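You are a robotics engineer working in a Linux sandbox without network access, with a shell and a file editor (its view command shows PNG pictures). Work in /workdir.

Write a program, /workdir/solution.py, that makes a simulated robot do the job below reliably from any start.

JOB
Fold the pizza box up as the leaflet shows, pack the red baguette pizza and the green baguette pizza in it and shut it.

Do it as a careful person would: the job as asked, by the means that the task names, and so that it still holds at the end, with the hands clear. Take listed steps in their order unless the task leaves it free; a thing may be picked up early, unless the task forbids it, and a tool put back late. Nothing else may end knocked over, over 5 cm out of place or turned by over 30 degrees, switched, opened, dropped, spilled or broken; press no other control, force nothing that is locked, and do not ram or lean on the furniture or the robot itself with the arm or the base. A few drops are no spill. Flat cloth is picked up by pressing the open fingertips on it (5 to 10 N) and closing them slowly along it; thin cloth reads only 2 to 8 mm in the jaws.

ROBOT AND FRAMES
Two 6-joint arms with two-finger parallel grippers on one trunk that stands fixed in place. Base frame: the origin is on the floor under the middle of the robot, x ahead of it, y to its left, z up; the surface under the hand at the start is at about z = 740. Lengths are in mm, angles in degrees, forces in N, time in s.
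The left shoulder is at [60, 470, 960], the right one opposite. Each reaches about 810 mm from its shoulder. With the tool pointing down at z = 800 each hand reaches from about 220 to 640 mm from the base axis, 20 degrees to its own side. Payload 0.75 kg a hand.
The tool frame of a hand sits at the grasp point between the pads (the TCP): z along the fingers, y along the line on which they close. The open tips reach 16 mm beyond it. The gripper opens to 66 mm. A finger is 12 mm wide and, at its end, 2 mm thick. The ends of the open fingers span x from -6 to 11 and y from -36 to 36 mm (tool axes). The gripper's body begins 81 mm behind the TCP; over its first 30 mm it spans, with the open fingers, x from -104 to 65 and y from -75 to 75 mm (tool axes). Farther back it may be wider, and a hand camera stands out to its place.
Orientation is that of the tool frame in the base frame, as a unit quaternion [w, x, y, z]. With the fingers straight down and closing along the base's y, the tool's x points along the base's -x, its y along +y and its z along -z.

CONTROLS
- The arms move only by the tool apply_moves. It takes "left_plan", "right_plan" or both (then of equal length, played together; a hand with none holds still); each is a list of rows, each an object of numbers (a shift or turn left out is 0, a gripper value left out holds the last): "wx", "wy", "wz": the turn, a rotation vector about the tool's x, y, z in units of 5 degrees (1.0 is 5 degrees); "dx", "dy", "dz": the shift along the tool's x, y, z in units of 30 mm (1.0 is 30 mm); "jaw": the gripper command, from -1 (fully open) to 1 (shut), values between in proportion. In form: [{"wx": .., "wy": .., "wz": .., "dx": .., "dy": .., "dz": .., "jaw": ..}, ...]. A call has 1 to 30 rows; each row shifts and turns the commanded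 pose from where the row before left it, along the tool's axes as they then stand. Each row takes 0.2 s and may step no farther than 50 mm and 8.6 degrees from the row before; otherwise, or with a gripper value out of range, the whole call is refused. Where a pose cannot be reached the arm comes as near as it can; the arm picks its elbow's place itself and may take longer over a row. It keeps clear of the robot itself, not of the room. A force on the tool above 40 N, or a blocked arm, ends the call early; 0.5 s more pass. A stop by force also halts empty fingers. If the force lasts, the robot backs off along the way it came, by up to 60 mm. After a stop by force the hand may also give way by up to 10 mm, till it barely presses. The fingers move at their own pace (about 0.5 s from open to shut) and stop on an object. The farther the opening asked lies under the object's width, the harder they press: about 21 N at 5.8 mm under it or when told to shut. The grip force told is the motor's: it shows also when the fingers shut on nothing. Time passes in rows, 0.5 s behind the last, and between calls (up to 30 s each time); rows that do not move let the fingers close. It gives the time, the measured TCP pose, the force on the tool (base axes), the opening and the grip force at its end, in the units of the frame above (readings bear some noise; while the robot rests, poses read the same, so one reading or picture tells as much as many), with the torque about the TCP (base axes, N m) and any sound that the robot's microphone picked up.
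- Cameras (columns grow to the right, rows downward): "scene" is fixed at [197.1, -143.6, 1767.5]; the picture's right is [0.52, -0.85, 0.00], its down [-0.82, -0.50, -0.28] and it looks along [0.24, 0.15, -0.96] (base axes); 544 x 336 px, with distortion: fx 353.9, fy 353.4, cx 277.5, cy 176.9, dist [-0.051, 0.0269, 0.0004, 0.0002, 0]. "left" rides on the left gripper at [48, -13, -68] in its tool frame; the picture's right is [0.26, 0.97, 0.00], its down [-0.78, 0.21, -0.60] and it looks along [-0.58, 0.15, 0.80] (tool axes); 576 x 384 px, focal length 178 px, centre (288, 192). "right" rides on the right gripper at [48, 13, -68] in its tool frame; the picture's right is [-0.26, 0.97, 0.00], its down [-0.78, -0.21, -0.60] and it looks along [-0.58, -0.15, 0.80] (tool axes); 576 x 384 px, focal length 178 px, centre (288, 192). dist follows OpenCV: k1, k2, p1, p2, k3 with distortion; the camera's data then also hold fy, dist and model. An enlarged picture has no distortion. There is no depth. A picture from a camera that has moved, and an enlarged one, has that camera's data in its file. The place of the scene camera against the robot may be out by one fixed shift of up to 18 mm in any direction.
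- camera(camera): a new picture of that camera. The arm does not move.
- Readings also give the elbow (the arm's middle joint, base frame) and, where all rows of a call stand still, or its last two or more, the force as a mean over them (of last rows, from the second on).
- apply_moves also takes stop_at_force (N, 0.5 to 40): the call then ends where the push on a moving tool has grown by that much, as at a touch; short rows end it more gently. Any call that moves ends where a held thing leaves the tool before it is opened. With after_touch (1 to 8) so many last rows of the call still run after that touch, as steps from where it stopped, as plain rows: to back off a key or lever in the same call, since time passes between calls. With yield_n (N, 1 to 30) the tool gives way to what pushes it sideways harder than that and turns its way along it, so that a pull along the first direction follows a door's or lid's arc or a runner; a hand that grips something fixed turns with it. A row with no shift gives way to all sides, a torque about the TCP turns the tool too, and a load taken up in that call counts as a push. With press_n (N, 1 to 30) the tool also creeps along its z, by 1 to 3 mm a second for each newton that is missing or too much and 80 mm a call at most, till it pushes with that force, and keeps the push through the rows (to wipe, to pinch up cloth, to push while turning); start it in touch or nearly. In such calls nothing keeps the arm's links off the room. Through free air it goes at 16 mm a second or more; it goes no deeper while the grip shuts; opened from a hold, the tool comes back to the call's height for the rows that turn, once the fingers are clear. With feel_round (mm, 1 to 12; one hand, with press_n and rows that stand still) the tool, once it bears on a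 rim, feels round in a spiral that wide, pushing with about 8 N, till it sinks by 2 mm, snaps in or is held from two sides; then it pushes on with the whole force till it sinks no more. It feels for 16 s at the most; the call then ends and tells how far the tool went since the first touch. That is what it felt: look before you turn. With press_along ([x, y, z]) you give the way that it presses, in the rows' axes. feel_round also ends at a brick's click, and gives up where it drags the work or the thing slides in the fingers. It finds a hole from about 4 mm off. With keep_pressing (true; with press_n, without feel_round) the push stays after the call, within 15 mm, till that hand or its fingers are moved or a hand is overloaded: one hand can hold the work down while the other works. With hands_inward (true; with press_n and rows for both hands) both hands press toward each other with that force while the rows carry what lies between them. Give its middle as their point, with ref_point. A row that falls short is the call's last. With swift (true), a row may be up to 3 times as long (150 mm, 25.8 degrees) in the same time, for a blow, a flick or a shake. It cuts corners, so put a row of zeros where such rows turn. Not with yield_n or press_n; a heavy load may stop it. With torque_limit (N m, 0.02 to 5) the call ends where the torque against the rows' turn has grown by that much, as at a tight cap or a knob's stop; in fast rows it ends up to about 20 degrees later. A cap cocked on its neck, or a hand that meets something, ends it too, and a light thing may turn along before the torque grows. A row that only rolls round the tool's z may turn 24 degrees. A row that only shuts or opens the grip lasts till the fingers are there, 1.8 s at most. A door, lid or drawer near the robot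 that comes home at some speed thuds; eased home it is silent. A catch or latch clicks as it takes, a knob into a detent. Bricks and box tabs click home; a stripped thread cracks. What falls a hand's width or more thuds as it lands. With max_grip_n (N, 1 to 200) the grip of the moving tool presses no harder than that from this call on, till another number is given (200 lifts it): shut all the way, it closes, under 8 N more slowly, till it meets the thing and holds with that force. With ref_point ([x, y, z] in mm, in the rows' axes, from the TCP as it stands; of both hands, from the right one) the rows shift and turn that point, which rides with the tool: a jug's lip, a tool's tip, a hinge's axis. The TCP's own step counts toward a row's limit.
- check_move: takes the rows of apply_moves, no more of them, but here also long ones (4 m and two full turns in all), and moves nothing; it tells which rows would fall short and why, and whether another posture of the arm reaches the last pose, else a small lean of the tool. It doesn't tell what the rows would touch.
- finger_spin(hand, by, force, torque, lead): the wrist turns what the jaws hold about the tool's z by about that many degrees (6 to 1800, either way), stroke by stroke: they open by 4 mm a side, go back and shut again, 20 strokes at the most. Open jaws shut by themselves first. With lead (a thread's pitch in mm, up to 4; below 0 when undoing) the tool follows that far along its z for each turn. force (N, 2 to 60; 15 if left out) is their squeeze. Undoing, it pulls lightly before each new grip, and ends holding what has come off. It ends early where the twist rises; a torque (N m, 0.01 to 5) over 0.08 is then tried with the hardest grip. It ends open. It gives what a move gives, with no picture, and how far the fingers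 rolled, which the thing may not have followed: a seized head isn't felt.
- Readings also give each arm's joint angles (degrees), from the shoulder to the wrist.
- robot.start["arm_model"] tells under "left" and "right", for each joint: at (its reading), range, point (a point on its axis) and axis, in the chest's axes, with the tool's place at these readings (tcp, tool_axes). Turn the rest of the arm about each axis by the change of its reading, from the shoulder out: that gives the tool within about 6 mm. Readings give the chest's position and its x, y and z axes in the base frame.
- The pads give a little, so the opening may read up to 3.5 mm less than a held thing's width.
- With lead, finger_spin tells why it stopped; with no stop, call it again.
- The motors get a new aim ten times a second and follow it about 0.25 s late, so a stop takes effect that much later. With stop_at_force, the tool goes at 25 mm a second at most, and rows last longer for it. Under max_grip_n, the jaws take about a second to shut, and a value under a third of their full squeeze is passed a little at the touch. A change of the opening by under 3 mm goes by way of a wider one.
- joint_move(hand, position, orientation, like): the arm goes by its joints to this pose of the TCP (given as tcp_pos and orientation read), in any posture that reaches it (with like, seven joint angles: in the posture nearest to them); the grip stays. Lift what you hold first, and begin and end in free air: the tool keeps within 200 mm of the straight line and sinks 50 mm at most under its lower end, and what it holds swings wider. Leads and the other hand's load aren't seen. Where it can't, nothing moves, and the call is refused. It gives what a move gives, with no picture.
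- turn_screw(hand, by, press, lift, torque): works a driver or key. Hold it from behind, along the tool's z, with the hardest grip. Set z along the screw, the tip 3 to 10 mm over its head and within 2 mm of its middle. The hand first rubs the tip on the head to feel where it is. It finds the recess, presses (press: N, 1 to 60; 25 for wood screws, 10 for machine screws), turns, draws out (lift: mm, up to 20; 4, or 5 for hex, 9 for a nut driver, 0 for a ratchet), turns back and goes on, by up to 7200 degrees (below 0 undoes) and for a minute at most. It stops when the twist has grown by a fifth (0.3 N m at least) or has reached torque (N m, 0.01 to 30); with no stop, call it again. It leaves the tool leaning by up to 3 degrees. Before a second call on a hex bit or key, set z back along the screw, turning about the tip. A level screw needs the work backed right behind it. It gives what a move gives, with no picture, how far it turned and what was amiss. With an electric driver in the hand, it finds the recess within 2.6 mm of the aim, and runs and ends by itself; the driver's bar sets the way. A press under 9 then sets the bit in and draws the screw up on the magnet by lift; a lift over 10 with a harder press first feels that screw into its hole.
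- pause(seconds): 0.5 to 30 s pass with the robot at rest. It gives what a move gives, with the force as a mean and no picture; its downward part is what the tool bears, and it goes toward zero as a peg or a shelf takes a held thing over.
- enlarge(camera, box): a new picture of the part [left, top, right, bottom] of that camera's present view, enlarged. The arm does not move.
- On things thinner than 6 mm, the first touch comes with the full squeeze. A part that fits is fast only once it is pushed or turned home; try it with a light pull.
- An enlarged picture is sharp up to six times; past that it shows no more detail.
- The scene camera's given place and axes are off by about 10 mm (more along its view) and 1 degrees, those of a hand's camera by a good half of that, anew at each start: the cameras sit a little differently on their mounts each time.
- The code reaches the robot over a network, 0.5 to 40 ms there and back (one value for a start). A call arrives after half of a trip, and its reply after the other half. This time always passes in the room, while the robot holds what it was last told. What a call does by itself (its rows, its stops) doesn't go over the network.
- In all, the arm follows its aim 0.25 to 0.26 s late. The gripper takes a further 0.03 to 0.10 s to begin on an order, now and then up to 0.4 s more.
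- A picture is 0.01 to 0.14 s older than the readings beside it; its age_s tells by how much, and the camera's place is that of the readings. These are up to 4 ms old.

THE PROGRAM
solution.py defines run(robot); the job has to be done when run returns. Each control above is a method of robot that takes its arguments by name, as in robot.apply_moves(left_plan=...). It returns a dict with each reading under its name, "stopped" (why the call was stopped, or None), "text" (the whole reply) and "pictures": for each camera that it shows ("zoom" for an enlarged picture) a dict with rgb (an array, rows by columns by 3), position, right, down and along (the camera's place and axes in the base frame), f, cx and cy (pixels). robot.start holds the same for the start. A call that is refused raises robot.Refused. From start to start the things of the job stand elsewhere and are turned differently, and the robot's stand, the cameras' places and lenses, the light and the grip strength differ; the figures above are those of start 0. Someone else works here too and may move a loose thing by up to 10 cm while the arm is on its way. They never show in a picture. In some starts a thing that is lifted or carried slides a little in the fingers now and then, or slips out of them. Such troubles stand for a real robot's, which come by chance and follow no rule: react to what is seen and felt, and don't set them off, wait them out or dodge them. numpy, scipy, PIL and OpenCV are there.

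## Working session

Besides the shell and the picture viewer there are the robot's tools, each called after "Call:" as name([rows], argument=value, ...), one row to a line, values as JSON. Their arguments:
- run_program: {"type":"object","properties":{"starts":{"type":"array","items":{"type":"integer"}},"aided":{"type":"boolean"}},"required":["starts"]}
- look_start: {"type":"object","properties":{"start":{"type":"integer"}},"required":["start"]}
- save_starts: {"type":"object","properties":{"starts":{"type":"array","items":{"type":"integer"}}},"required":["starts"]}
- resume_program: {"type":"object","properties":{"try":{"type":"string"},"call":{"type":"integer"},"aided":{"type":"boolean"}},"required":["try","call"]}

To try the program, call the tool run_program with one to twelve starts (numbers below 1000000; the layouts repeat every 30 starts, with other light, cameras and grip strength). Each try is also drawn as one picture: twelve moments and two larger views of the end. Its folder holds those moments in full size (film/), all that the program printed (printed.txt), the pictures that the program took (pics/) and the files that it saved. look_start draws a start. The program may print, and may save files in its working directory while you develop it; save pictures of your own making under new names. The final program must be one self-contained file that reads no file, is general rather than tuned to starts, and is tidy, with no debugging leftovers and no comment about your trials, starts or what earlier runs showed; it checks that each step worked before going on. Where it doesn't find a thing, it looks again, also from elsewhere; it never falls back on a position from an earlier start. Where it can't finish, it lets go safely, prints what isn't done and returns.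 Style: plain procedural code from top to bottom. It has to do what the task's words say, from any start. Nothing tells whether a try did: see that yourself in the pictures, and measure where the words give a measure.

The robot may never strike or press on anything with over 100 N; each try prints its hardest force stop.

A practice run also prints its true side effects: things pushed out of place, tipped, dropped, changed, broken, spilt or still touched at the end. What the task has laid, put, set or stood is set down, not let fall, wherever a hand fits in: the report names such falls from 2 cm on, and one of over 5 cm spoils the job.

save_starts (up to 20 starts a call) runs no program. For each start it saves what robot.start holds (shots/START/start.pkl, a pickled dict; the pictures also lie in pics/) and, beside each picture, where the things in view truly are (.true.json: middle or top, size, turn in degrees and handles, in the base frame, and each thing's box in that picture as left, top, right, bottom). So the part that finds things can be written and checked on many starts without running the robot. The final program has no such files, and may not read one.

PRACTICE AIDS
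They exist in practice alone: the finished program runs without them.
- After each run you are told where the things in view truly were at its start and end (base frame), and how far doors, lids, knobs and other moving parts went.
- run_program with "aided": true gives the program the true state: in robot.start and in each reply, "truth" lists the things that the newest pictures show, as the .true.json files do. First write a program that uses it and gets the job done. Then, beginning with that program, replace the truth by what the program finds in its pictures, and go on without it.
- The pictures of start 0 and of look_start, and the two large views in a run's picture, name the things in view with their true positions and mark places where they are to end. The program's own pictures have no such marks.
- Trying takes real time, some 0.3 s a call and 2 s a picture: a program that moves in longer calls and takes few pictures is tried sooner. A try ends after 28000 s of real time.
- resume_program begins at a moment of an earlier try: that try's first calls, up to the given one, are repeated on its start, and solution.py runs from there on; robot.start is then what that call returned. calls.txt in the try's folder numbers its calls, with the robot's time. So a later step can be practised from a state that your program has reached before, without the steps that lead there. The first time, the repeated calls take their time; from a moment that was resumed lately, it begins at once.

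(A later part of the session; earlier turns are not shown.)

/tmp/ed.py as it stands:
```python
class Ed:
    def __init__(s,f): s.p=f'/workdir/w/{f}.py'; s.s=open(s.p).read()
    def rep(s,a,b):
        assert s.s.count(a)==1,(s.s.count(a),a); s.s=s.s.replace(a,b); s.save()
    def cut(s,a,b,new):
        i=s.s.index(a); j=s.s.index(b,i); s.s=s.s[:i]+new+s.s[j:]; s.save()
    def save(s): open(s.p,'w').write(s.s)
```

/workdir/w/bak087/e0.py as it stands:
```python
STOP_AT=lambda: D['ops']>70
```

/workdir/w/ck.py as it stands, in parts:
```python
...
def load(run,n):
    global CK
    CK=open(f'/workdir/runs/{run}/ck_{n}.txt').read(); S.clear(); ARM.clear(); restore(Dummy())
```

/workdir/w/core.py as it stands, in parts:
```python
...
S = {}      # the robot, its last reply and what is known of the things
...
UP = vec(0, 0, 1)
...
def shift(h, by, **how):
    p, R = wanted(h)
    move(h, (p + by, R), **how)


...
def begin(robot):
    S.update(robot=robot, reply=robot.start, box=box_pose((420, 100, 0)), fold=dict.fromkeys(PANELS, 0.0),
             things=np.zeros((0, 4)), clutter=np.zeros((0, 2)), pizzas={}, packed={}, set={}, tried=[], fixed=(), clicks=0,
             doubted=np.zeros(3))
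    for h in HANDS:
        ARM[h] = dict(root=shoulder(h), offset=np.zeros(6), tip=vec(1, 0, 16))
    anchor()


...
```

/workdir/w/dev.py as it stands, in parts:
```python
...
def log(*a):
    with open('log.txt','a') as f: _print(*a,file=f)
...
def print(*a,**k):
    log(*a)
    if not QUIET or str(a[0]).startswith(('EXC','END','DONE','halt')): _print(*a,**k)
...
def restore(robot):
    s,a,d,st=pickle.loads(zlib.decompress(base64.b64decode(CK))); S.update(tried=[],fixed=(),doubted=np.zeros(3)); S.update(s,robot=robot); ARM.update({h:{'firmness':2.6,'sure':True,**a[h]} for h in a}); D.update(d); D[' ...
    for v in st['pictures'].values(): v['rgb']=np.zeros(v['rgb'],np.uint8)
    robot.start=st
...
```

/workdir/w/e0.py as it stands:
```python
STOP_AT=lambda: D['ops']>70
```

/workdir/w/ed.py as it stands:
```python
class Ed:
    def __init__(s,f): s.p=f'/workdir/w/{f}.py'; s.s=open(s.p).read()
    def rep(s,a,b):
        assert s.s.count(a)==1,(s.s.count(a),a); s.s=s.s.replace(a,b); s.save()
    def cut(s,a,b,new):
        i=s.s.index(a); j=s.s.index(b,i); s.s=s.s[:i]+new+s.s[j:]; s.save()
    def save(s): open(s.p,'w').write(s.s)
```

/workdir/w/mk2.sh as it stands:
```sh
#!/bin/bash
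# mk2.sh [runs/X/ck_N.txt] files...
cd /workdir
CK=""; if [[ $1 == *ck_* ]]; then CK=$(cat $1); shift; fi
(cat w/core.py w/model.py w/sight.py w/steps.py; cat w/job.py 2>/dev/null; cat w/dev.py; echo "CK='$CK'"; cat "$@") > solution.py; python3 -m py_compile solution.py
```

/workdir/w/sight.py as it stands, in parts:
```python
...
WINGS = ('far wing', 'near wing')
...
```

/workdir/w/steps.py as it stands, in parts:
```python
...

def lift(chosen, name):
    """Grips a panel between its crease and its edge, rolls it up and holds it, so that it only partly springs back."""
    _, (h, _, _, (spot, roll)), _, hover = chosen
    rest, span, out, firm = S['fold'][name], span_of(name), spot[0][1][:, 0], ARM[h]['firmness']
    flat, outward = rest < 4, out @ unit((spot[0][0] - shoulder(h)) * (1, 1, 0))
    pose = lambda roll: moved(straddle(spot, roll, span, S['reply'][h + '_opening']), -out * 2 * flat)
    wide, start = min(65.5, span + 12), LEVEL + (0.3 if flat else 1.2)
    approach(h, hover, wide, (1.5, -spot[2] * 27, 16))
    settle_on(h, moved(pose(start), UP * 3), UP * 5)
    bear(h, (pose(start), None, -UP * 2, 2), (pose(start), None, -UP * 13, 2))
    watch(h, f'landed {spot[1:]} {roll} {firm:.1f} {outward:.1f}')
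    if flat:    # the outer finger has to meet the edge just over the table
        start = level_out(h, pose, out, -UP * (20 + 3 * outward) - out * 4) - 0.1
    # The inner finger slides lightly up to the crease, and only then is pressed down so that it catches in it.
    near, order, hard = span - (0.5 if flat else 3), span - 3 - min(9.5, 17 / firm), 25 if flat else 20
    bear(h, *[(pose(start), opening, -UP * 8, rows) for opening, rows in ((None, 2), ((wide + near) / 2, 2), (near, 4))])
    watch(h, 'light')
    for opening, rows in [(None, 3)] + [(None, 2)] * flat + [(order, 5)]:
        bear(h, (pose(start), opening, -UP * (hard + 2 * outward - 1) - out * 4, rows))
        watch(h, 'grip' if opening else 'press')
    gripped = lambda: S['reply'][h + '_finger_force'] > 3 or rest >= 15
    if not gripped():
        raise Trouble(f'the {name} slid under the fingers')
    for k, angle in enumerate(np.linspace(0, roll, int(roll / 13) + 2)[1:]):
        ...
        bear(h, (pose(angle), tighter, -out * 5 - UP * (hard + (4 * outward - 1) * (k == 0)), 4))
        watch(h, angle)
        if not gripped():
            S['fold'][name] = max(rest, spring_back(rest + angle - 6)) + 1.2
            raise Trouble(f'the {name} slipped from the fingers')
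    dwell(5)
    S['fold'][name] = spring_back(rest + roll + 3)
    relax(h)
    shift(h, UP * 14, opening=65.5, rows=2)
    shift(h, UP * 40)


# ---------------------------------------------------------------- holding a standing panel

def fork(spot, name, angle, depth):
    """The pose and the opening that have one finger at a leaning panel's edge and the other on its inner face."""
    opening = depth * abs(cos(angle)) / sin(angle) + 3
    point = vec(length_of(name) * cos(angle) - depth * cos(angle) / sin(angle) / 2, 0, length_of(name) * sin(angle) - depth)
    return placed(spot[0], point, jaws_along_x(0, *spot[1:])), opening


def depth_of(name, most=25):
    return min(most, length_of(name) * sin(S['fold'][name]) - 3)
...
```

```bash
cd /workdir; cat w/op.sh; for x in "14 91" "17 70 91" "20 69" "26 85" "7 89"; do W=110 w/op.sh 089 $x; done 2>&1 | grep -v "^TRUE\|^check"; sed -n 1,30p w/lg2.py
```

```text
#!/bin/bash
# op.sh RUN START CALL... : log of those attempts
r=$1; s=$2; shift; shift
for c in "$@"; do awk -v c=$c '$1=="BEGIN"&&$2==c{p=1} p&&!/^check/{print} $1=="c"c{p=0}' /workdir/runs/${r}_start$s/log.txt | cut -c1-${W:-120} | sed 's/^ *//'; done
BEGIN 91 lift fw
l landed (0, 1) 22 3.4 0.6 80,250,2 e 1,0,1 f 2,0,15 o 58,0 
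l level -2.1 -33 80,250,1 e 1,0,1 f 4,-2,22 o 58,0 
l level -2.7 -10 80,250,2 e 1,0,1 f 0,3,22 o 58,0 
l light 81,250,2 e 0,0,1 f -1,2,10 o 47,7 
l press 81,250,2 e 0,0,1 f 4,-3,16 o 47,8 
l press 81,250,2 e 0,0,1 f 4,-1,20 o 47,7 
STOP 102 row 1 (left hand): 40 N at 40 N (the readings
the arm stopped: stopped in row 1 (left hand): the force on the tool passed its limit at 40 N (the readings ar
c91 lift fw l12 374,125,36 q82 
BEGIN 70 lift nw
l landed (0, 1) 22 3.4 -1.0 -82,252,3 e 1,-2,0 f -6,1,26 o 57,0 
l level -2.1 -35 -83,252,3 e 1,-2,0 f -5,0,20 o 57,0 
l level -2.7 -33 -82,252,3 e 1,-2,0 f -4,2,16 o 57,0 
l level -3.2 35 -83,252,3 e 1,-2,-1 f 0,0,14 o 58,0 
l light -83,251,3 e 2,-1,-1 f -1,0,3 o 46,2 
l press -83,251,3 e 2,-1,-1 f 0,-2,8 o 46,3 
l press -83,252,3 e 2,-1,0 f -2,-2,16 o 46,2 
l grip -84,252,3 e 3,-2,0 f -5,1,22 o 42,13 
STOP 83 row 4 (left hand): 40 N at 41 N (the readings
the arm stopped: stopped in row 4 (left hand): the force on the tool passed its limit at 41 N (the readings ar
c70 lift nw l12 341,59,-13 q91 
BEGIN 91 lift fw
l landed (0, 1) 22 3.4 1.0 80,229,2 e 1,1,0 f 0,0,16 o 58,0 
l level -2.1 -30 80,229,2 e 1,1,0 f 5,0,23 o 57,0 
l level -2.7 -18 80,229,2 e 1,1,0 f 0,0,22 o 58,0 
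l level -3.2 32 80,229,3 e 1,1,0 f -1,0,22 o 58,0 
l light 82,229,3 e -1,1,0 f 2,-1,8 o 47,3 
l press 82,229,3 e -1,1,0 f 6,0,27 o 47,3 
l press 82,229,3 e -1,1,0 f 3,0,24 o 47,4 
STOP 103 row 2 (left hand): 40 N at 40 N (the readings
the arm stopped: stopped in row 2 (left hand): the force on the tool passed its limit at 40 N (the readings ar
c91 lift fw l11 339,58,-12 q90 
BEGIN 69 lift nw
l landed (0, 1) 22 3.4 -0.9 -80,250,3 e -1,0,0 f -1,2,17 o 57,0 
l level -2.1 -31 -80,250,3 e -1,0,0 f -4,-1,19 o 57,0 
l level -2.7 36 -80,250,3 e -1,0,0 f 2,-1,13 o 57,0 
l light -80,250,3 e -1,0,-1 f -1,1,5 o 47,6 
l press -80,250,3 e -1,0,0 f 0,1,17 o 47,5 
l press -80,250,3 e -1,0,0 f -4,-1,21 o 47,5 
STOP 80 row 2 (left hand): 40 N at 40 N (the readings
the arm stopped: stopped in row 2 (left hand): the force on the tool passed its limit at 40 N (the readings ar
c69 lift nw l12 525,245,-16 q97 
BEGIN 85 lift fw
l landed (0, 1) 22 2.1 0.7 80,231,1 e 1,-1,1 f -2,2,16 o 57,1 
l level -2.1 -30 79,231,1 e 2,-1,1 f 5,2,23 o 56,0 
l level -2.7 5 79,231,1 e 1,-1,1 f -2,2,21 o 57,0 
l light 81,231,2 e 0,-1,1 f 0,0,10 o 49,8 
l press 81,231,2 e 0,-1,1 f 4,-1,20 o 48,9 
l press 81,231,1 e 0,-1,2 f 3,0,26 o 48,9 
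l grip 81,231,1 e 0,-1,2 f 6,-1,28 o 48,20 
STOP 97 row 4 (left hand): 40 N at 40 N (the readings
the arm stopped: stopped in row 4 (left hand): the force on the tool passed its limit at 40 N (the readings ar
c85 lift fw l12 356,86,21 q86 
BEGIN 89 lift nw
l landed (0, 1) 22 2.2 -1.0 -82,250,2 e 1,0,1 f -2,2,19 o 57,0 
l level -2.1 -26 -82,250,2 e 1,0,1 f -5,0,23 o 56,0 
l level -2.7 -27 -82,250,2 e 1,0,0 f -3,0,13 o 56,0 
l level -3.2 -22 -82,250,2 e 1,0,0 f -3,2,14 o 56,0 
l level -3.8 34 -82,250,3 e 1,0,0 f -2,-2,15 o 58,1 
l light -82,250,3 e 1,0,0 f 0,1,2 o 45,1 
l press -82,250,3 e 1,0,0 f 1,-1,13 o 45,0 
l press -82,250,3 e 1,0,0 f -2,0,20 o 45,0 
l grip -82,250,2 e 1,1,1 f -6,0,20 o 42,16 
STOP 103 row 4 (left hand): 40 N at 40 N (the readings
the arm stopped: stopped in row 4 (left hand): the force on the tool passed its limit at 40 N (the readings ar
c89 lift nw l12 449,202,-1 q98 
# lg2.py RUN_startN a b : raw replies (index = position in the log)
import sys,pickle,numpy as np
np.set_printoptions(precision=0,suppress=True,linewidth=200)
L=pickle.load(open(f'/workdir/runs/{sys.argv[1]}/log.pkl','rb'))
a,b=float(sys.argv[2]),float(sys.argv[3])
for arm,r,box in L:
    if a<=r['time_s']<=b:
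        o=[f"{r['time_s']:.1f}"]
        for h in ('left','right'):
            o.append(f"{h[0]} d{np.array(r[h+'_tcp_pos'])-arm[h][3][0]} f{np.array(r[h+'_ft_force'])} o{r[h+'_opening']:.0f}")
            if len(sys.argv)>4 and sys.argv[4][0]==h[0]: o.append(f"q{np.delete(r[h+'_joint angles'],2)} want{arm[h][0]}")
        print(*o)
        for l in r['text'].split('\n'):
            if ('stopped' in l or 'short' in l): print('   ',l[:420])
```

```bash
cd /workdir; cat > /tmp/a1.py <<'EOF'
import pickle,glob,numpy as np
rows=[]
for d in sorted(glob.glob('/workdir/runs/089_start*')):
    L=pickle.load(open(d+'/log.pkl','rb'))
    # split in lifts: sequences where left push z<-1
    seq=[];cur=[]
    for arm,r,box in L:
        h=[h for h in arm if arm[h][1][2]<-1]
        if h: h=h[0]; cur.append((-arm[h][1][2],r[h+'_ft_force'][2],r[h+'_opening'],r[h+'_finger_force'],r['stopped']))
        elif cur: seq.append(cur); cur=[]
    if cur: seq.append(cur)
    names=[l.split()[-1] for l in open(d+'/log.txt') if l.startswith('BEGIN')]
    seq=[s for s in seq if s[0][2]>50]
    for n,s in zip(names,seq):
        i=next((k for k,x in enumerate(s) if x[2]<s[0][2]-6),len(s))
        out='STOP' if any(x[4] and '40 N' in x[4] or (x[4] and 'limit' in x[4]) for x in s) else 'SLIP' if s[-1][3]<3 else 'ok'
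        rows.append((out,n,d.split('start')[1],' '.join(f'{x[0]:.0f}/{x[1]:.0f}' for x in s[i:i+6])))
for r in sorted(rows): print(*r)
EOF
python3 /tmp/a1.py
```

```text
SLIP I 0 
SLIP I 20 
SLIP I 23 
SLIP I 4 7/8 22/17 26/21 27/27 23/25 24/21
SLIP flap 17 5/10 20/20 23/22 24/24 25/22
SLIP flap 18 10/8 26/12 33/23 34/26 31/19
SLIP flap 24 
SLIP fs 0 
SLIP fs 18 4/7 22/22 24/29 22/26 23/23 24/26
SLIP fs 7 7/12 22/22 25/26 25/23 28/24 29/27
SLIP fw 18 8/8 26/22 28/26 28/26 30/19
SLIP fw 23 
SLIP fw 4 8/6 26/24 28/25 28/27 29/19 33/21
SLIP fw 7 2/5 22/25 23/25 23/26 26/23
SLIP ns 28 
SLIP nw 17 
STOP fw 14 6/10 22/16 29/20 33/6
STOP fw 17 7/8 25/27 25/24 26/0
STOP fw 26 6/10 22/20 26/26 26/28 25/2
STOP nw 20 7/5 23/17 27/21 27/-1
STOP nw 7 6/2 24/13 30/20 32/20 31/8
ok I 14 5/9 20/20 22/21 24/27 21/24 23/24
ok I 17 9/10 22/16 27/22 27/21 26/29 25/27
ok I 18 8/6 23/16 28/20 29/23 27/27 27/26
ok I 19 4/6 20/22 21/22 21/24 19/22 22/25
ok I 24 9/7 23/15 28/21 29/21 28/29 26/28
ok I 26 7/4 25/23 25/21 27/22 27/28 25/26
ok I 28 7/8 24/24 25/23 26/25 27/17 32/24
ok I 7 3/6 22/23 23/26 23/23 27/25 26/28
ok flap 0 2/8 20/23 22/24 23/27 24/21 26/23
ok flap 19 3/9 18/17 23/20 25/25 24/26 24/22
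ok flap 20 4/9 20/20 23/21 26/28 25/20 28/28
ok flap 23 4/8 19/19 22/17 26/28 21/27 20/20
ok flap 26 12/13 24/17 28/21 29/21 29/22 32/28
ok flap 28 8/8 26/23 28/27 28/25 31/23 31/23
ok flap 4 6/6 23/11 32/23 32/26 30/27 29/26
ok flap 7 8/8 24/21 27/23 27/26 27/18 32/30
ok fs 14 6/8 23/23 24/24 25/24 25/20 29/24
ok fs 17 5/8 23/27 22/26 22/23 25/24 26/26
ok fs 19 6/8 24/24 24/27 23/23 27/25 26/24
ok fs 23 2/4 22/27 20/23 21/27 20/19 24/22
ok fs 24 5/8 23/24 24/27 24/23 27/23 28/26
ok fs 26 3/9 20/23 21/21 23/25 24/20 27/27
ok fs 28 4/7 23/23 25/26 24/26 26/24 26/24
ok fs 4 5/8 22/23 23/25 23/24 25/20 28/24
ok fw 0 
ok fw 19 4/5 23/23 25/28 24/26 26/21 27/26
ok fw 24 2/8 20/22 23/26 23/25 26/26 24/25
ok fw 28 11/5 27/14 33/16 34/21 32/30 30/27
ok ns 14 5/9 21/24 20/23 21/25 21/15 28/30
ok ns 19 4/5 21/19 23/22 24/24 22/24 24/26
ok ns 20 3/7 18/17 21/19 24/21 23/25 24/27
ok ns 23 3/10 18/21 19/20 22/26 21/20 25/25
ok ns 24 2/5 19/15 24/19 26/23 24/30 22/27
ok ns 26 6/8 21/21 22/23 21/23 20/21 24/25
ok ns 7 6/4 23/14 29/18 32/25 29/28 28/29
ok nw 19 7/3 24/16 29/16 33/23 31/32 27/28
ok nw 24 8/-0 28/18 30/24 29/21 27/24 29/27
ok nw 28 
```

```bash
cd /workdir; cat > /tmp/p2.py <<'EOF'
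exec(open('/workdir/w/ed.py').read())
e=Ed('steps')
e.rep('''def lift(chosen, name):
    """Grips''','''def roll_up(chosen, name, flat, hard):
    """Grips''')
e.rep("""    flat, outward = rest < 4, out @ unit""","""    outward = out @ unit""")
e.rep("""    near, order, hard = span - (0.5 if flat else 3), span - 3 - min(9.5, 17 / firm), 25 if flat else 20
""","""    near, order = span - (0.5 if flat else 3), span - 3 - min(9.5, 17 / firm)
""")
e.rep("""    shift(h, UP * 14, opening=65.5, rows=2)
    shift(h, UP * 40)
""","""    shift(h, UP * 14, opening=65.5, rows=2)
    shift(h, UP * 40)


def lift(chosen, name):
    \"\"\"Rolls a panel up. After a slip the hand presses harder, and after a stop by force less hard.\"\"\"
    flat = S['fold'][name] < (13 if name in S['press'] else 4)
    hard = S['press'].pop(name, (23 if name in WINGS else 25) if flat else 20)
    try:
        roll_up(chosen, name, flat, hard)
    except Trouble as trouble:
        S['press'][name] = np.clip(hard + (-3 if 'stopped' in str(trouble) else 1.5), 17, 26.5)
        raise
""")
e=Ed('core')
e.rep("doubted=np.zeros(3))","press={}, doubted=np.zeros(3))")
e=Ed('dev')
e.rep("fixed=(),doubted","fixed=(),press={},doubted")
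EOF
python3 /tmp/p2.py; w/mk2.sh w/e0.py; timeout 200 python3 w/mock.py 18 | cut -c1-900
```

```text
18 [cal 0 0.00 0.00 335,122,5 edge 210.0 ['red', 'green'] 1s] >400,115,0 >400,130,10 >385,100,0 [TEXT click click] packred:r1 [DONE] [END 49s cpu 51 sim 0 calls 615] 50s
```

Call:
run_program(starts=[48,53,54,55,56,57,58,59,31,32,33,35], aided=true)

```text
start 48: the program ran to its end; ended at 161 s after 76 calls; force stops 0; side effects: pizza box is still touched; pizza box right side is still touched; picture: runs/090_start48/film.png
truly, at the start (base frame, mm): pizza box middle [335.0, 122.0, 741.0], turned 5.0 degrees; red baguette pizza middle [360.0, -152.0, 761.0], turned 83.0 degrees; pizza box inside top [335.0, 124.0, 743.0], turned 5.0 degrees; green baguette pizza middle [348.0, -219.0, 761.0], turned 78.0 degrees; pizza box back wall middle [323.0, 245.0, 741.0], turned to -0.0 degrees (shut 90.0, open 0.0); serving board middle [354.0, -185.0, 746.0], turned 80.0 degrees; pizza box right back ear middle [441.0, 255.0, 741.0], turned to 0.0 degrees (shut 90.0, open 0.0); pizza box right side middle [452.0, 133.0, 741.0], turned to 0.0 degrees (shut 90.0, open 0.0); pizza box inner wall middle [352.0, -60.0, 741.0], turned to -0.0 degrees (shut 90.0, open 0.0); pizza box wall top middle [349.0, -31.0, 741.0], turned to -0.0 degrees (shut 90.0, open 0.0); pizza box left back ear middle [206.0, 233.0, 741.0], turned to 0.0 degrees (shut 90.0, open 0.0); pizza box left side middle [217.0, 111.0, 741.0], turned to -0.0 degrees (shut 90.0, open 0.0); pizza box lid middle [312.0, 362.0, 741.0], turned to 0.0 degrees (shut 90.0, open 0.0); pizza box right lid wing middle [419.0, 376.0, 741.0], turned to 0.0 degrees (shut 90.0, open 0.0);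 pizza box front wall middle [346.0, -1.0, 741.0], turned to -0.0 degrees (shut 90.0, open 0.0); pizza box left front ear middle [229.0, -11.0, 741.0], turned to -0.0 degrees (shut 90.0, open 0.0)
truly, at the end (base frame, mm): pizza box middle [323.0, 121.0, 741.0], turned 6.0 degrees; red baguette pizza middle [360.0, -152.0, 761.0], turned 83.0 degrees; pizza box inside top [323.0, 123.0, 743.0], turned 6.0 degrees; green baguette pizza middle [348.0, -219.0, 761.0], turned 78.0 degrees; pizza box right side middle [440.0, 133.0, 746.0], turned to 10.1 degrees (shut 90.0, open 0.0); pizza box right front ear middle [452.0, 11.0, 746.0], turned to 0.2 degrees (shut 90.0, open 0.0); pizza box right back ear middle [428.0, 254.0, 747.0], turned to 1.0 degrees (shut 90.0, open 0.0); pizza box front wall middle [335.0, -2.0, 742.0], turned to 0.2 degrees (shut 90.0, open 0.0); pizza box back wall middle [311.0, 243.0, 742.0], turned to 0.2 degrees (shut 90.0, open 0.0); pizza box wall top middle [338.0, -32.0, 742.0], turned to -0.1 degrees (shut 90.0, open 0.0); pizza box inner wall middle [341.0, -61.0, 742.0], turned to -0.0 degrees (shut 90.0, open 0.0); pizza box left side middle [205.0, 109.0, 742.0], turned to 0.0 degrees (shut 90.0, open 0.0); pizza box right lid wing middle [406.0, 375.0, 742.0], turned to 0.0 degrees (shut 90.0, open 0.0); red napkin middle [336.0, -402.0, 757.0], its own corners [[353.0, -472.0, 741.0], [434.0, -377.0, 764.0], [373.0, -279.0, 741.0], [257.0, -412.0, 741.0]], 34% lying open; pizza box left front ear middle [218.0, -13.0, 742.0], turned to 0.1 degrees (shut 90.0, open 0.0); pizza box left back ear middle [193.0, 231.0, 742.0], turned to 0.2 degrees (shut 90.0, open 0.0)
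truly, parts that move: pizza box back wall turns from 90 (shut) to 0 (open) degrees: -0 at the start, -0 to 0.2 on the way, 0.2 at the end; pizza box right back ear turns from 90 (shut) to 0 (open) degrees: 0 at the start, 0 to 1.2 on the way, 1 at the end; pizza box right side turns from 90 (shut) to 0 (open) degrees: 0 at the start, 0 to 25 on the way, 10.1 at the end; pizza box inner wall turns from 90 (shut) to 0 (open) degrees: -0 at the start, -0 to -0 on the way, -0 at the end; pizza box wall top turns from 90 (shut) to 0 (open) degrees: -0 at the start, -0.1 to -0 on the way, -0.1 at the end; pizza box left back ear turns from 90 (shut) to 0 (open) degrees: 0 at the start, 0 to 0.2 on the way, 0.2 at the end; pizza box left side turns from 90 (shut) to 0 (open) degrees: -0 at the start, -0 to -0 on the way, 0 at the end; pizza box lid turns from 90 (shut) to 0 (open) degrees: 0 at the start, 0 to 0 on the way, -0 at the end
EXC TypeError("can't multiply sequence by non-int of type 'numpy.bool'") [('fold_sides', 2028), ('crease', 2010), ('perform', 2001), ('attempt', 2188), ('attempt', 1988), ('lift', 1358), ('roll_up', 1330)]
END 265s cpu 19 sim 160.8 calls 76

start 53: the program ran to its end; ended at 159 s after 77 calls; force stops 0; side effects: pizza box is still touched; pizza box right side is still touched; picture: runs/090_start53/film.png
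truly, at the start (base frame, mm): pizza box middle [368.0, 83.0, 741.0], turned 25.0 degrees; red baguette pizza middle [487.0, -228.0, 761.0], turned 124.0 degrees; pizza box inside top [367.0, 84.0, 743.0], turned 25.0 degrees; green baguette pizza middle [522.0, -286.0, 761.0], turned 119.0 degrees; serving board middle [505.0, -257.0, 746.0], turned 121.0 degrees; pizza box inner wall middle [446.0, -83.0, 741.0], turned to -0.0 degrees (shut 90.0, open 0.0); pizza box left side middle [261.0, 32.0, 741.0], turned to 0.0 degrees (shut 90.0, open 0.0); red napkin middle [336.0, -502.0, 757.0], its own corners [[353.0, -572.0, 741.0], [434.0, -477.0, 764.0], [373.0, -379.0, 741.0], [257.0, -512.0, 741.0]], 34% lying open; pizza box back wall middle [316.0, 194.0, 741.0], turned to -0.0 degrees (shut 90.0, open 0.0); pizza box left front ear middle [314.0, -78.0, 741.0], turned to -0.0 degrees (shut 90.0, open 0.0); pizza box wall top middle [433.0, -56.0, 741.0], turned to -0.0 degrees (shut 90.0, open 0.0); pizza box front wall middle [421.0, -29.0, 741.0], turned to -0.0 degrees (shut 90.0, open 0.0); pizza box left back ear middle [209.0, 143.0, 741.0], turned to 0.0 degrees (shut 90.0, open 0.0); pizza box right side middle [475.0, 133.0, 741.0], turned to 0.0 degrees (shut 90.0, open 0.0); yellow dish cloth middle [564.0, -503.0, 754.0], its own corners [[664.0, -504.0, 751.0], [613.0, -465.0, 741.0], [461.0, -477.0, 741.0], [583.0, -617.0, 742.0]], 37% lying open; pizza box right back ear middle [423.0, 244.0, 741.0], turned to 0.0 degrees (shut 90.0, open 0.0)
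truly, at the end (base frame, mm): pizza box middle [361.0, 78.0, 741.0], turned 25.0 degrees; red baguette pizza middle [487.0, -228.0, 761.0], turned 124.0 degrees; pizza box inside top [360.0, 80.0, 743.0], turned 25.0 degrees; green baguette pizza middle [522.0, -286.0, 761.0], turned 119.0 degrees; pizza box right side middle [467.0, 129.0, 746.0], turned to 10.1 degrees (shut 90.0, open 0.0); pizza box right front ear middle [519.0, 18.0, 746.0], turned to 0.0 degrees (shut 90.0, open 0.0); pizza box right back ear middle [414.0, 240.0, 746.0], turned to 0.0 degrees (shut 90.0, open 0.0); pizza box front wall middle [414.0, -33.0, 742.0], turned to 0.1 degrees (shut 90.0, open 0.0); pizza box back wall middle [308.0, 190.0, 742.0], turned to 0.1 degrees (shut 90.0, open 0.0); pizza box wall top middle [426.0, -60.0, 742.0], turned to -0.0 degrees (shut 90.0, open 0.0); pizza box inner wall middle [439.0, -87.0, 742.0], turned to -0.0 degrees (shut 90.0, open 0.0); pizza box left side middle [254.0, 28.0, 742.0], turned to 0.0 degrees (shut 90.0, open 0.0); pizza box right lid wing middle [353.0, 346.0, 742.0], turned to 0.0 degrees (shut 90.0, open 0.0); pizza box leaflet middle [725.0, 110.0, 873.0], turned -86.0 degrees; pizza box left front ear middle [307.0, -83.0, 742.0], turned to 0.1 degrees (shut 90.0, open 0.0); pizza box left back ear middle [201.0, 138.0, 742.0], turned to 0.1 degrees (shut 90.0, open 0.0)
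truly, parts that move: pizza box inner wall turns from 90 (shut) to 0 (open) degrees: -0 at the start, -0 to -0 on the way, -0 at the end; pizza box left side turns from 90 (shut) to 0 (open) degrees: 0 at the start, 0 to 0 on the way, 0 at the end; pizza box back wall turns from 90 (shut) to 0 (open) degrees: -0 at the start, -0 to 0.2 on the way, 0.1 at the end; pizza box left front ear turns from 90 (shut) to 0 (open) degrees: -0 at the start, -0 to 0.1 on the way, 0.1 at the end; pizza box wall top turns from 90 (shut) to 0 (open) degrees: -0 at the start, -0 to -0 on the way, -0 at the end; pizza box front wall turns from 90 (shut) to 0 (open) degrees: -0 at the start, -0 to 0.3 on the way, 0.1 at the end; pizza box left back ear turns from 90 (shut) to 0 (open) degrees: 0 at the start, 0 to 0.1 on the way, 0.1 at the end; pizza box right side turns from 90 (shut) to 0 (open) degrees: 0 at the start, 0 to 24.7 on the way, 10.1 at the end
EXC TypeError("can't multiply sequence by non-int of type 'numpy.bool'") [('fold_sides', 2028), ('crease', 2010), ('perform', 2001), ('attempt', 2188), ('attempt', 1988), ('lift', 1358), ('roll_up', 1330)]
END 268s cpu 18 sim 158.8 calls 77

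start 54: the program ran to its end; ended at 150 s after 77 calls; force stops 0; side effects: pizza box is still touched; pizza box left side is still touched; picture: runs/090_start54/film.png
truly, at the start (base frame, mm): pizza box middle [373.0, 101.0, 741.0], turned -18.0 degrees; red baguette pizza middle [488.0, -137.0, 761.0], turned 112.0 degrees; pizza box inside top [373.0, 102.0, 743.0], turned -18.0 degrees; green baguette pizza middle [510.0, -201.0, 761.0], turned 107.0 degrees; pizza box inner wall middle [316.0, -73.0, 741.0], turned to -0.0 degrees (shut 90.0, open 0.0); pizza box left front ear middle [222.0, 21.0, 741.0], turned to -0.0 degrees (shut 90.0, open 0.0); pizza box left side middle [261.0, 137.0, 741.0], turned to 0.0 degrees (shut 90.0, open 0.0); pizza box wall top middle [325.0, -45.0, 741.0], turned to -0.0 degrees (shut 90.0, open 0.0); pizza box front wall middle [334.0, -17.0, 741.0], turned to -0.0 degrees (shut 90.0, open 0.0); pizza box right front ear middle [447.0, -53.0, 741.0], turned to -0.0 degrees (shut 90.0, open 0.0); serving board middle [499.0, -169.0, 746.0], turned 109.0 degrees; pizza box left back ear middle [299.0, 254.0, 741.0], turned to 0.0 degrees (shut 90.0, open 0.0); red napkin middle [336.0, -402.0, 757.0], its own corners [[353.0, -472.0, 741.0], [434.0, -377.0, 764.0], [373.0, -279.0, 741.0], [257.0, -412.0, 741.0]], 34% lying open; pizza box back wall middle [411.0, 218.0, 741.0], turned to -0.0 degrees (shut 90.0, open 0.0); pizza box right side middle [485.0, 64.0, 741.0], turned to 0.0 degrees (shut 90.0, open 0.0); pizza box right back ear middle [523.0, 180.0, 741.0], turned to 0.0 degrees (shut 90.0, open 0.0)
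truly, at the end (base frame, mm): pizza box middle [377.0, 97.0, 741.0], turned -18.0 degrees; red baguette pizza middle [488.0, -137.0, 761.0], turned 112.0 degrees; pizza box inside top [378.0, 99.0, 743.0], turned -18.0 degrees; green baguette pizza middle [510.0, -201.0, 761.0], turned 107.0 degrees; pizza box left side middle [266.0, 135.0, 746.0], turned to 10.0 degrees (shut 90.0, open 0.0); pizza box left back ear middle [304.0, 251.0, 746.0], turned to 0.1 degrees (shut 90.0, open 0.0); pizza box left front ear middle [227.0, 18.0, 746.0], turned to -0.0 degrees (shut 90.0, open 0.0); pizza box back wall middle [416.0, 214.0, 742.0], turned to 0.1 degrees (shut 90.0, open 0.0); pizza box front wall middle [338.0, -20.0, 742.0], turned to 0.3 degrees (shut 90.0, open 0.0); pizza box wall top middle [329.0, -48.0, 742.0], turned to -0.0 degrees (shut 90.0, open 0.0); pizza box left lid wing middle [352.0, 364.0, 742.0], turned to 0.0 degrees (shut 90.0, open 0.0); pizza box inner wall middle [320.0, -76.0, 742.0], turned to -0.0 degrees (shut 90.0, open 0.0); pizza box right side middle [489.0, 60.0, 742.0], turned to 0.0 degrees (shut 90.0, open 0.0); pizza box lid middle [453.0, 326.0, 742.0], turned to -0.1 degrees (shut 90.0, open 0.0); red napkin middle [336.0, -402.0, 757.0], its own corners [[353.0, -472.0, 741.0], [434.0, -377.0, 764.0], [373.0, -279.0, 741.0], [257.0, -412.0, 741.0]], 34% lying open; pizza box right back ear middle [528.0, 176.0, 742.0], turned to 0.0 degrees (shut 90.0, open 0.0)
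truly, parts that move: pizza box inner wall turns from 90 (shut) to 0 (open) degrees: -0 at the start, -0 to -0 on the way, -0 at the end; pizza box left front ear turns from 90 (shut) to 0 (open) degrees: -0 at the start, -0 to -0 on the way, -0 at the end; pizza box left side turns from 90 (shut) to 0 (open) degrees: 0 at the start, 0 to 24.7 on the way, 10 at the end; pizza box wall top turns from 90 (shut) to 0 (open) degrees: -0 at the start, -0 to -0 on the way, -0 at the end; pizza box front wall turns from 90 (shut) to 0 (open) degrees: -0 at the start, -0 to 0.3 on the way, 0.3 at the end; pizza box right front ear turns from 90 (shut) to 0 (open) degrees: -0 at the start, -0 to -0 on the way, -0 at the end; pizza box left back ear turns from 90 (shut) to 0 (open) degrees: 0 at the start, 0 to 0.1 on the way, 0.1 at the end; pizza box back wall turns from 90 (shut) to 0 (open) degrees: -0 at the start, -0 to 0.2 on the way, 0.1 at the end
EXC TypeError("can't multiply sequence by non-int of type 'numpy.bool'") [('fold_sides', 2028), ('crease', 2010), ('perform', 2001), ('attempt', 2188), ('attempt', 1988), ('lift', 1358), ('roll_up', 1330)]
END 251s cpu 19 sim 149.8 calls 77

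start 55: the program ran to its end; ended at 147 s after 76 calls; force stops 0; side effects: pizza box is still touched; pizza box right side is still touched; picture: runs/090_start55/film.png
truly, at the start (base frame, mm): pizza box middle [361.0, 79.0, 741.0], turned -14.0 degrees; red baguette pizza middle [549.0, -278.0, 761.0], turned 53.0 degrees; pizza box inside top [361.0, 81.0, 743.0], turned -14.0 degrees; green baguette pizza middle [506.0, -330.0, 761.0], turned 48.0 degrees; pizza box front wall middle [331.0, -41.0, 741.0], turned to -0.0 degrees (shut 90.0, open 0.0); pizza box left side middle [246.0, 107.0, 741.0], turned to 0.0 degrees (shut 90.0, open 0.0); pizza box wall top middle [324.0, -70.0, 741.0], turned to -0.0 degrees (shut 90.0, open 0.0); pizza box right side middle [475.0, 51.0, 741.0], turned to 0.0 degrees (shut 90.0, open 0.0); pizza box left front ear middle [217.0, -12.0, 741.0], turned to -0.0 degrees (shut 90.0, open 0.0); pizza box inner wall middle [317.0, -98.0, 741.0], turned to -0.0 degrees (shut 90.0, open 0.0); pizza box right front ear middle [446.0, -68.0, 741.0], turned to -0.0 degrees (shut 90.0, open 0.0); pizza box back wall middle [390.0, 199.0, 741.0], turned to -0.0 degrees (shut 90.0, open 0.0); pizza box left back ear middle [275.0, 226.0, 741.0], turned to 0.0 degrees (shut 90.0, open 0.0); pizza box right back ear middle [504.0, 170.0, 741.0], turned to 0.0 degrees (shut 90.0, open 0.0); red napkin middle [336.0, -552.0, 757.0], its own corners [[353.0, -622.0, 741.0], [434.0, -527.0, 764.0], [373.0, -428.0, 741.0], [258.0, -562.0, 741.0]], 34% lying open; pizza box lid middle [418.0, 313.0, 741.0], turned to 0.0 degrees (shut 90.0, open 0.0)
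truly, at the end (base frame, mm): pizza box middle [347.0, 84.0, 741.0], turned -15.0 degrees; red baguette pizza middle [549.0, -278.0, 761.0], turned 53.0 degrees; pizza box inside top [347.0, 86.0, 743.0], turned -15.0 degrees; green baguette pizza middle [506.0, -330.0, 761.0], turned 48.0 degrees; pizza box right side middle [461.0, 54.0, 743.0], turned to 3.3 degrees (shut 90.0, open 0.0); pizza box right back ear middle [492.0, 173.0, 743.0], turned to 0.3 degrees (shut 90.0, open 0.0); pizza box right front ear middle [430.0, -64.0, 743.0], turned to 0.3 degrees (shut 90.0, open 0.0); pizza box back wall middle [378.0, 203.0, 742.0], turned to 0.1 degrees (shut 90.0, open 0.0); pizza box front wall middle [315.0, -35.0, 742.0], turned to 0.4 degrees (shut 90.0, open 0.0); pizza box wall top middle [308.0, -64.0, 742.0], turned to -0.1 degrees (shut 90.0, open 0.0); pizza box right lid wing middle [513.0, 294.0, 742.0], turned to 0.1 degrees (shut 90.0, open 0.0); pizza box inner wall middle [301.0, -93.0, 742.0], turned to -0.0 degrees (shut 90.0, open 0.0); pizza box left side middle [232.0, 114.0, 742.0], turned to 0.0 degrees (shut 90.0, open 0.0); pizza box lid middle [408.0, 317.0, 742.0], turned to -0.1 degrees (shut 90.0, open 0.0); pizza box left back ear middle [263.0, 232.0, 742.0], turned to 0.0 degrees (shut 90.0, open 0.0); pizza box left front ear middle [202.0, -5.0, 742.0], turned to 0.0 degrees (shut 90.0, open 0.0)
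truly, parts that move: pizza box front wall turns from 90 (shut) to 0 (open) degrees: -0 at the start, -0 to 0.4 on the way, 0.4 at the end; pizza box left side turns from 90 (shut) to 0 (open) degrees: 0 at the start, 0 to 0 on the way, 0 at the end; pizza box wall top turns from 90 (shut) to 0 (open) degrees: -0 at the start, -0.1 to -0 on the way, -0.1 at the end; pizza box right side turns from 90 (shut) to 0 (open) degrees: 0 at the start, 0 to 12.8 on the way, 3.3 at the end; pizza box left front ear turns from 90 (shut) to 0 (open) degrees: -0 at the start, -0 to -0 on the way, 0 at the end; pizza box inner wall turns from 90 (shut) to 0 (open) degrees: -0 at the start, -0 to -0 on the way, -0 at the end; pizza box right front ear turns from 90 (shut) to 0 (open) degrees: -0 at the start, -0 to 0.3 on the way, 0.3 at the end; pizza box back wall turns from 90 (shut) to 0 (open) degrees: -0 at the start, -0 to 0.2 on the way, 0.1 at the end
EXC TypeError("can't multiply sequence by non-int of type 'numpy.bool'") [('fold_sides', 2028), ('crease', 2010), ('perform', 2001), ('attempt', 2188), ('attempt', 1988), ('lift', 1358), ('roll_up', 1330)]
END 255s cpu 19 sim 147.2 calls 76

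start 56: the program ran to its end; ended at 156 s after 77 calls; force stops 0; side effects: pizza box is still touched; pizza box right side is still touched; picture: runs/090_start56/film.png
truly, at the start (base frame, mm): pizza box middle [356.0, 86.0, 741.0], turned 18.0 degrees; red baguette pizza middle [513.0, -254.0, 761.0], turned -77.0 degrees; pizza box inside top [355.0, 88.0, 743.0], turned 18.0 degrees; green baguette pizza middle [501.0, -187.0, 761.0], turned -82.0 degrees; pizza box back wall middle [317.0, 203.0, 741.0], turned to -0.0 degrees (shut 90.0, open 0.0); pizza box left side middle [243.0, 49.0, 741.0], turned to -0.0 degrees (shut 90.0, open 0.0); pizza box right side middle [468.0, 123.0, 741.0], turned to -0.0 degrees (shut 90.0, open 0.0); pizza box left back ear middle [205.0, 165.0, 741.0], turned to 0.0 degrees (shut 90.0, open 0.0); pizza box front wall middle [394.0, -31.0, 741.0], turned to -0.0 degrees (shut 90.0, open 0.0); pizza box right back ear middle [429.0, 239.0, 741.0], turned to 0.0 degrees (shut 90.0, open 0.0); pizza box wall top middle [404.0, -59.0, 741.0], turned to -0.0 degrees (shut 90.0, open 0.0); pizza box left front ear middle [282.0, -68.0, 741.0], turned to -0.0 degrees (shut 90.0, open 0.0); pizza box right front ear middle [506.0, 7.0, 741.0], turned to -0.0 degrees (shut 90.0, open 0.0); pizza box inner wall middle [413.0, -87.0, 741.0], turned to -0.0 degrees (shut 90.0, open 0.0); pizza box lid middle [279.0, 315.0, 741.0], turned to -0.0 degrees (shut 90.0, open 0.0); pizza box left lid wing middle [176.0, 284.0, 741.0], turned to 0.0 degrees (shut 90.0, open 0.0)
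truly, at the end (base frame, mm): pizza box middle [349.0, 82.0, 741.0], turned 18.0 degrees; red baguette pizza middle [513.0, -254.0, 761.0], turned -77.0 degrees; pizza box inside top [349.0, 84.0, 743.0], turned 18.0 degrees; green baguette pizza middle [501.0, -187.0, 761.0], turned -82.0 degrees; pizza box right side middle [461.0, 119.0, 746.0], turned to 10.3 degrees (shut 90.0, open 0.0); pizza box right front ear middle [500.0, 3.0, 746.0], turned to 0.0 degrees (shut 90.0, open 0.0); pizza box right back ear middle [422.0, 236.0, 746.0], turned to 0.1 degrees (shut 90.0, open 0.0); pizza box front wall middle [388.0, -35.0, 742.0], turned to 0.5 degrees (shut 90.0, open 0.0); pizza box back wall middle [311.0, 199.0, 742.0], turned to 0.2 degrees (shut 90.0, open 0.0); pizza box wall top middle [398.0, -63.0, 742.0], turned to -0.0 degrees (shut 90.0, open 0.0); pizza box inner wall middle [407.0, -91.0, 742.0], turned to -0.0 degrees (shut 90.0, open 0.0); pizza box left side middle [237.0, 45.0, 742.0], turned to 0.0 degrees (shut 90.0, open 0.0); pizza box right lid wing middle [375.0, 349.0, 742.0], turned to 0.0 degrees (shut 90.0, open 0.0); pizza box left front ear middle [276.0, -71.0, 742.0], turned to 0.1 degrees (shut 90.0, open 0.0); pizza box left back ear middle [199.0, 161.0, 742.0], turned to 0.1 degrees (shut 90.0, open 0.0); pizza box lid middle [273.0, 311.0, 742.0], turned to -0.2 degrees (shut 90.0, open 0.0)
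truly, parts that move: pizza box back wall turns from 90 (shut) to 0 (open) degrees: -0 at the start, -0 to 0.4 on the way, 0.2 at the end; pizza box left side turns from 90 (shut) to 0 (open) degrees: -0 at the start, -0 to -0 on the way, 0 at the end; pizza box right side turns from 90 (shut) to 0 (open) degrees: -0 at the start, -0 to 24.3 on the way, 10.3 at the end; pizza box left back ear turns from 90 (shut) to 0 (open) degrees: 0 at the start, 0 to 0.1 on the way, 0.1 at the end; pizza box front wall turns from 90 (shut) to 0 (open) degrees: -0 at the start, -0 to 0.6 on the way, 0.5 at the end; pizza box right back ear turns from 90 (shut) to 0 (open) degrees: 0 at the start, 0 to 0.1 on the way, 0.1 at the end; pizza box wall top turns from 90 (shut) to 0 (open) degrees: -0 at the start, -0 to -0 on the way, -0 at the end; pizza box left front ear turns from 90 (shut) to 0 (open) degrees: -0 at the start, -0 to 0.1 on the way, 0.1 at the end
EXC TypeError("can't multiply sequence by non-int of type 'numpy.bool'") [('fold_sides', 2028), ('crease', 2010), ('perform', 2001), ('attempt', 2188), ('attempt', 1988), ('lift', 1358), ('roll_up', 1330)]
END 266s cpu 20 sim 156.1 calls 77

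start 57: the program ran to its end; ended at 155 s after 76 calls; force stops 0; side effects: pizza box is still touched; pizza box left side is still touched; picture: runs/090_start57/film.png
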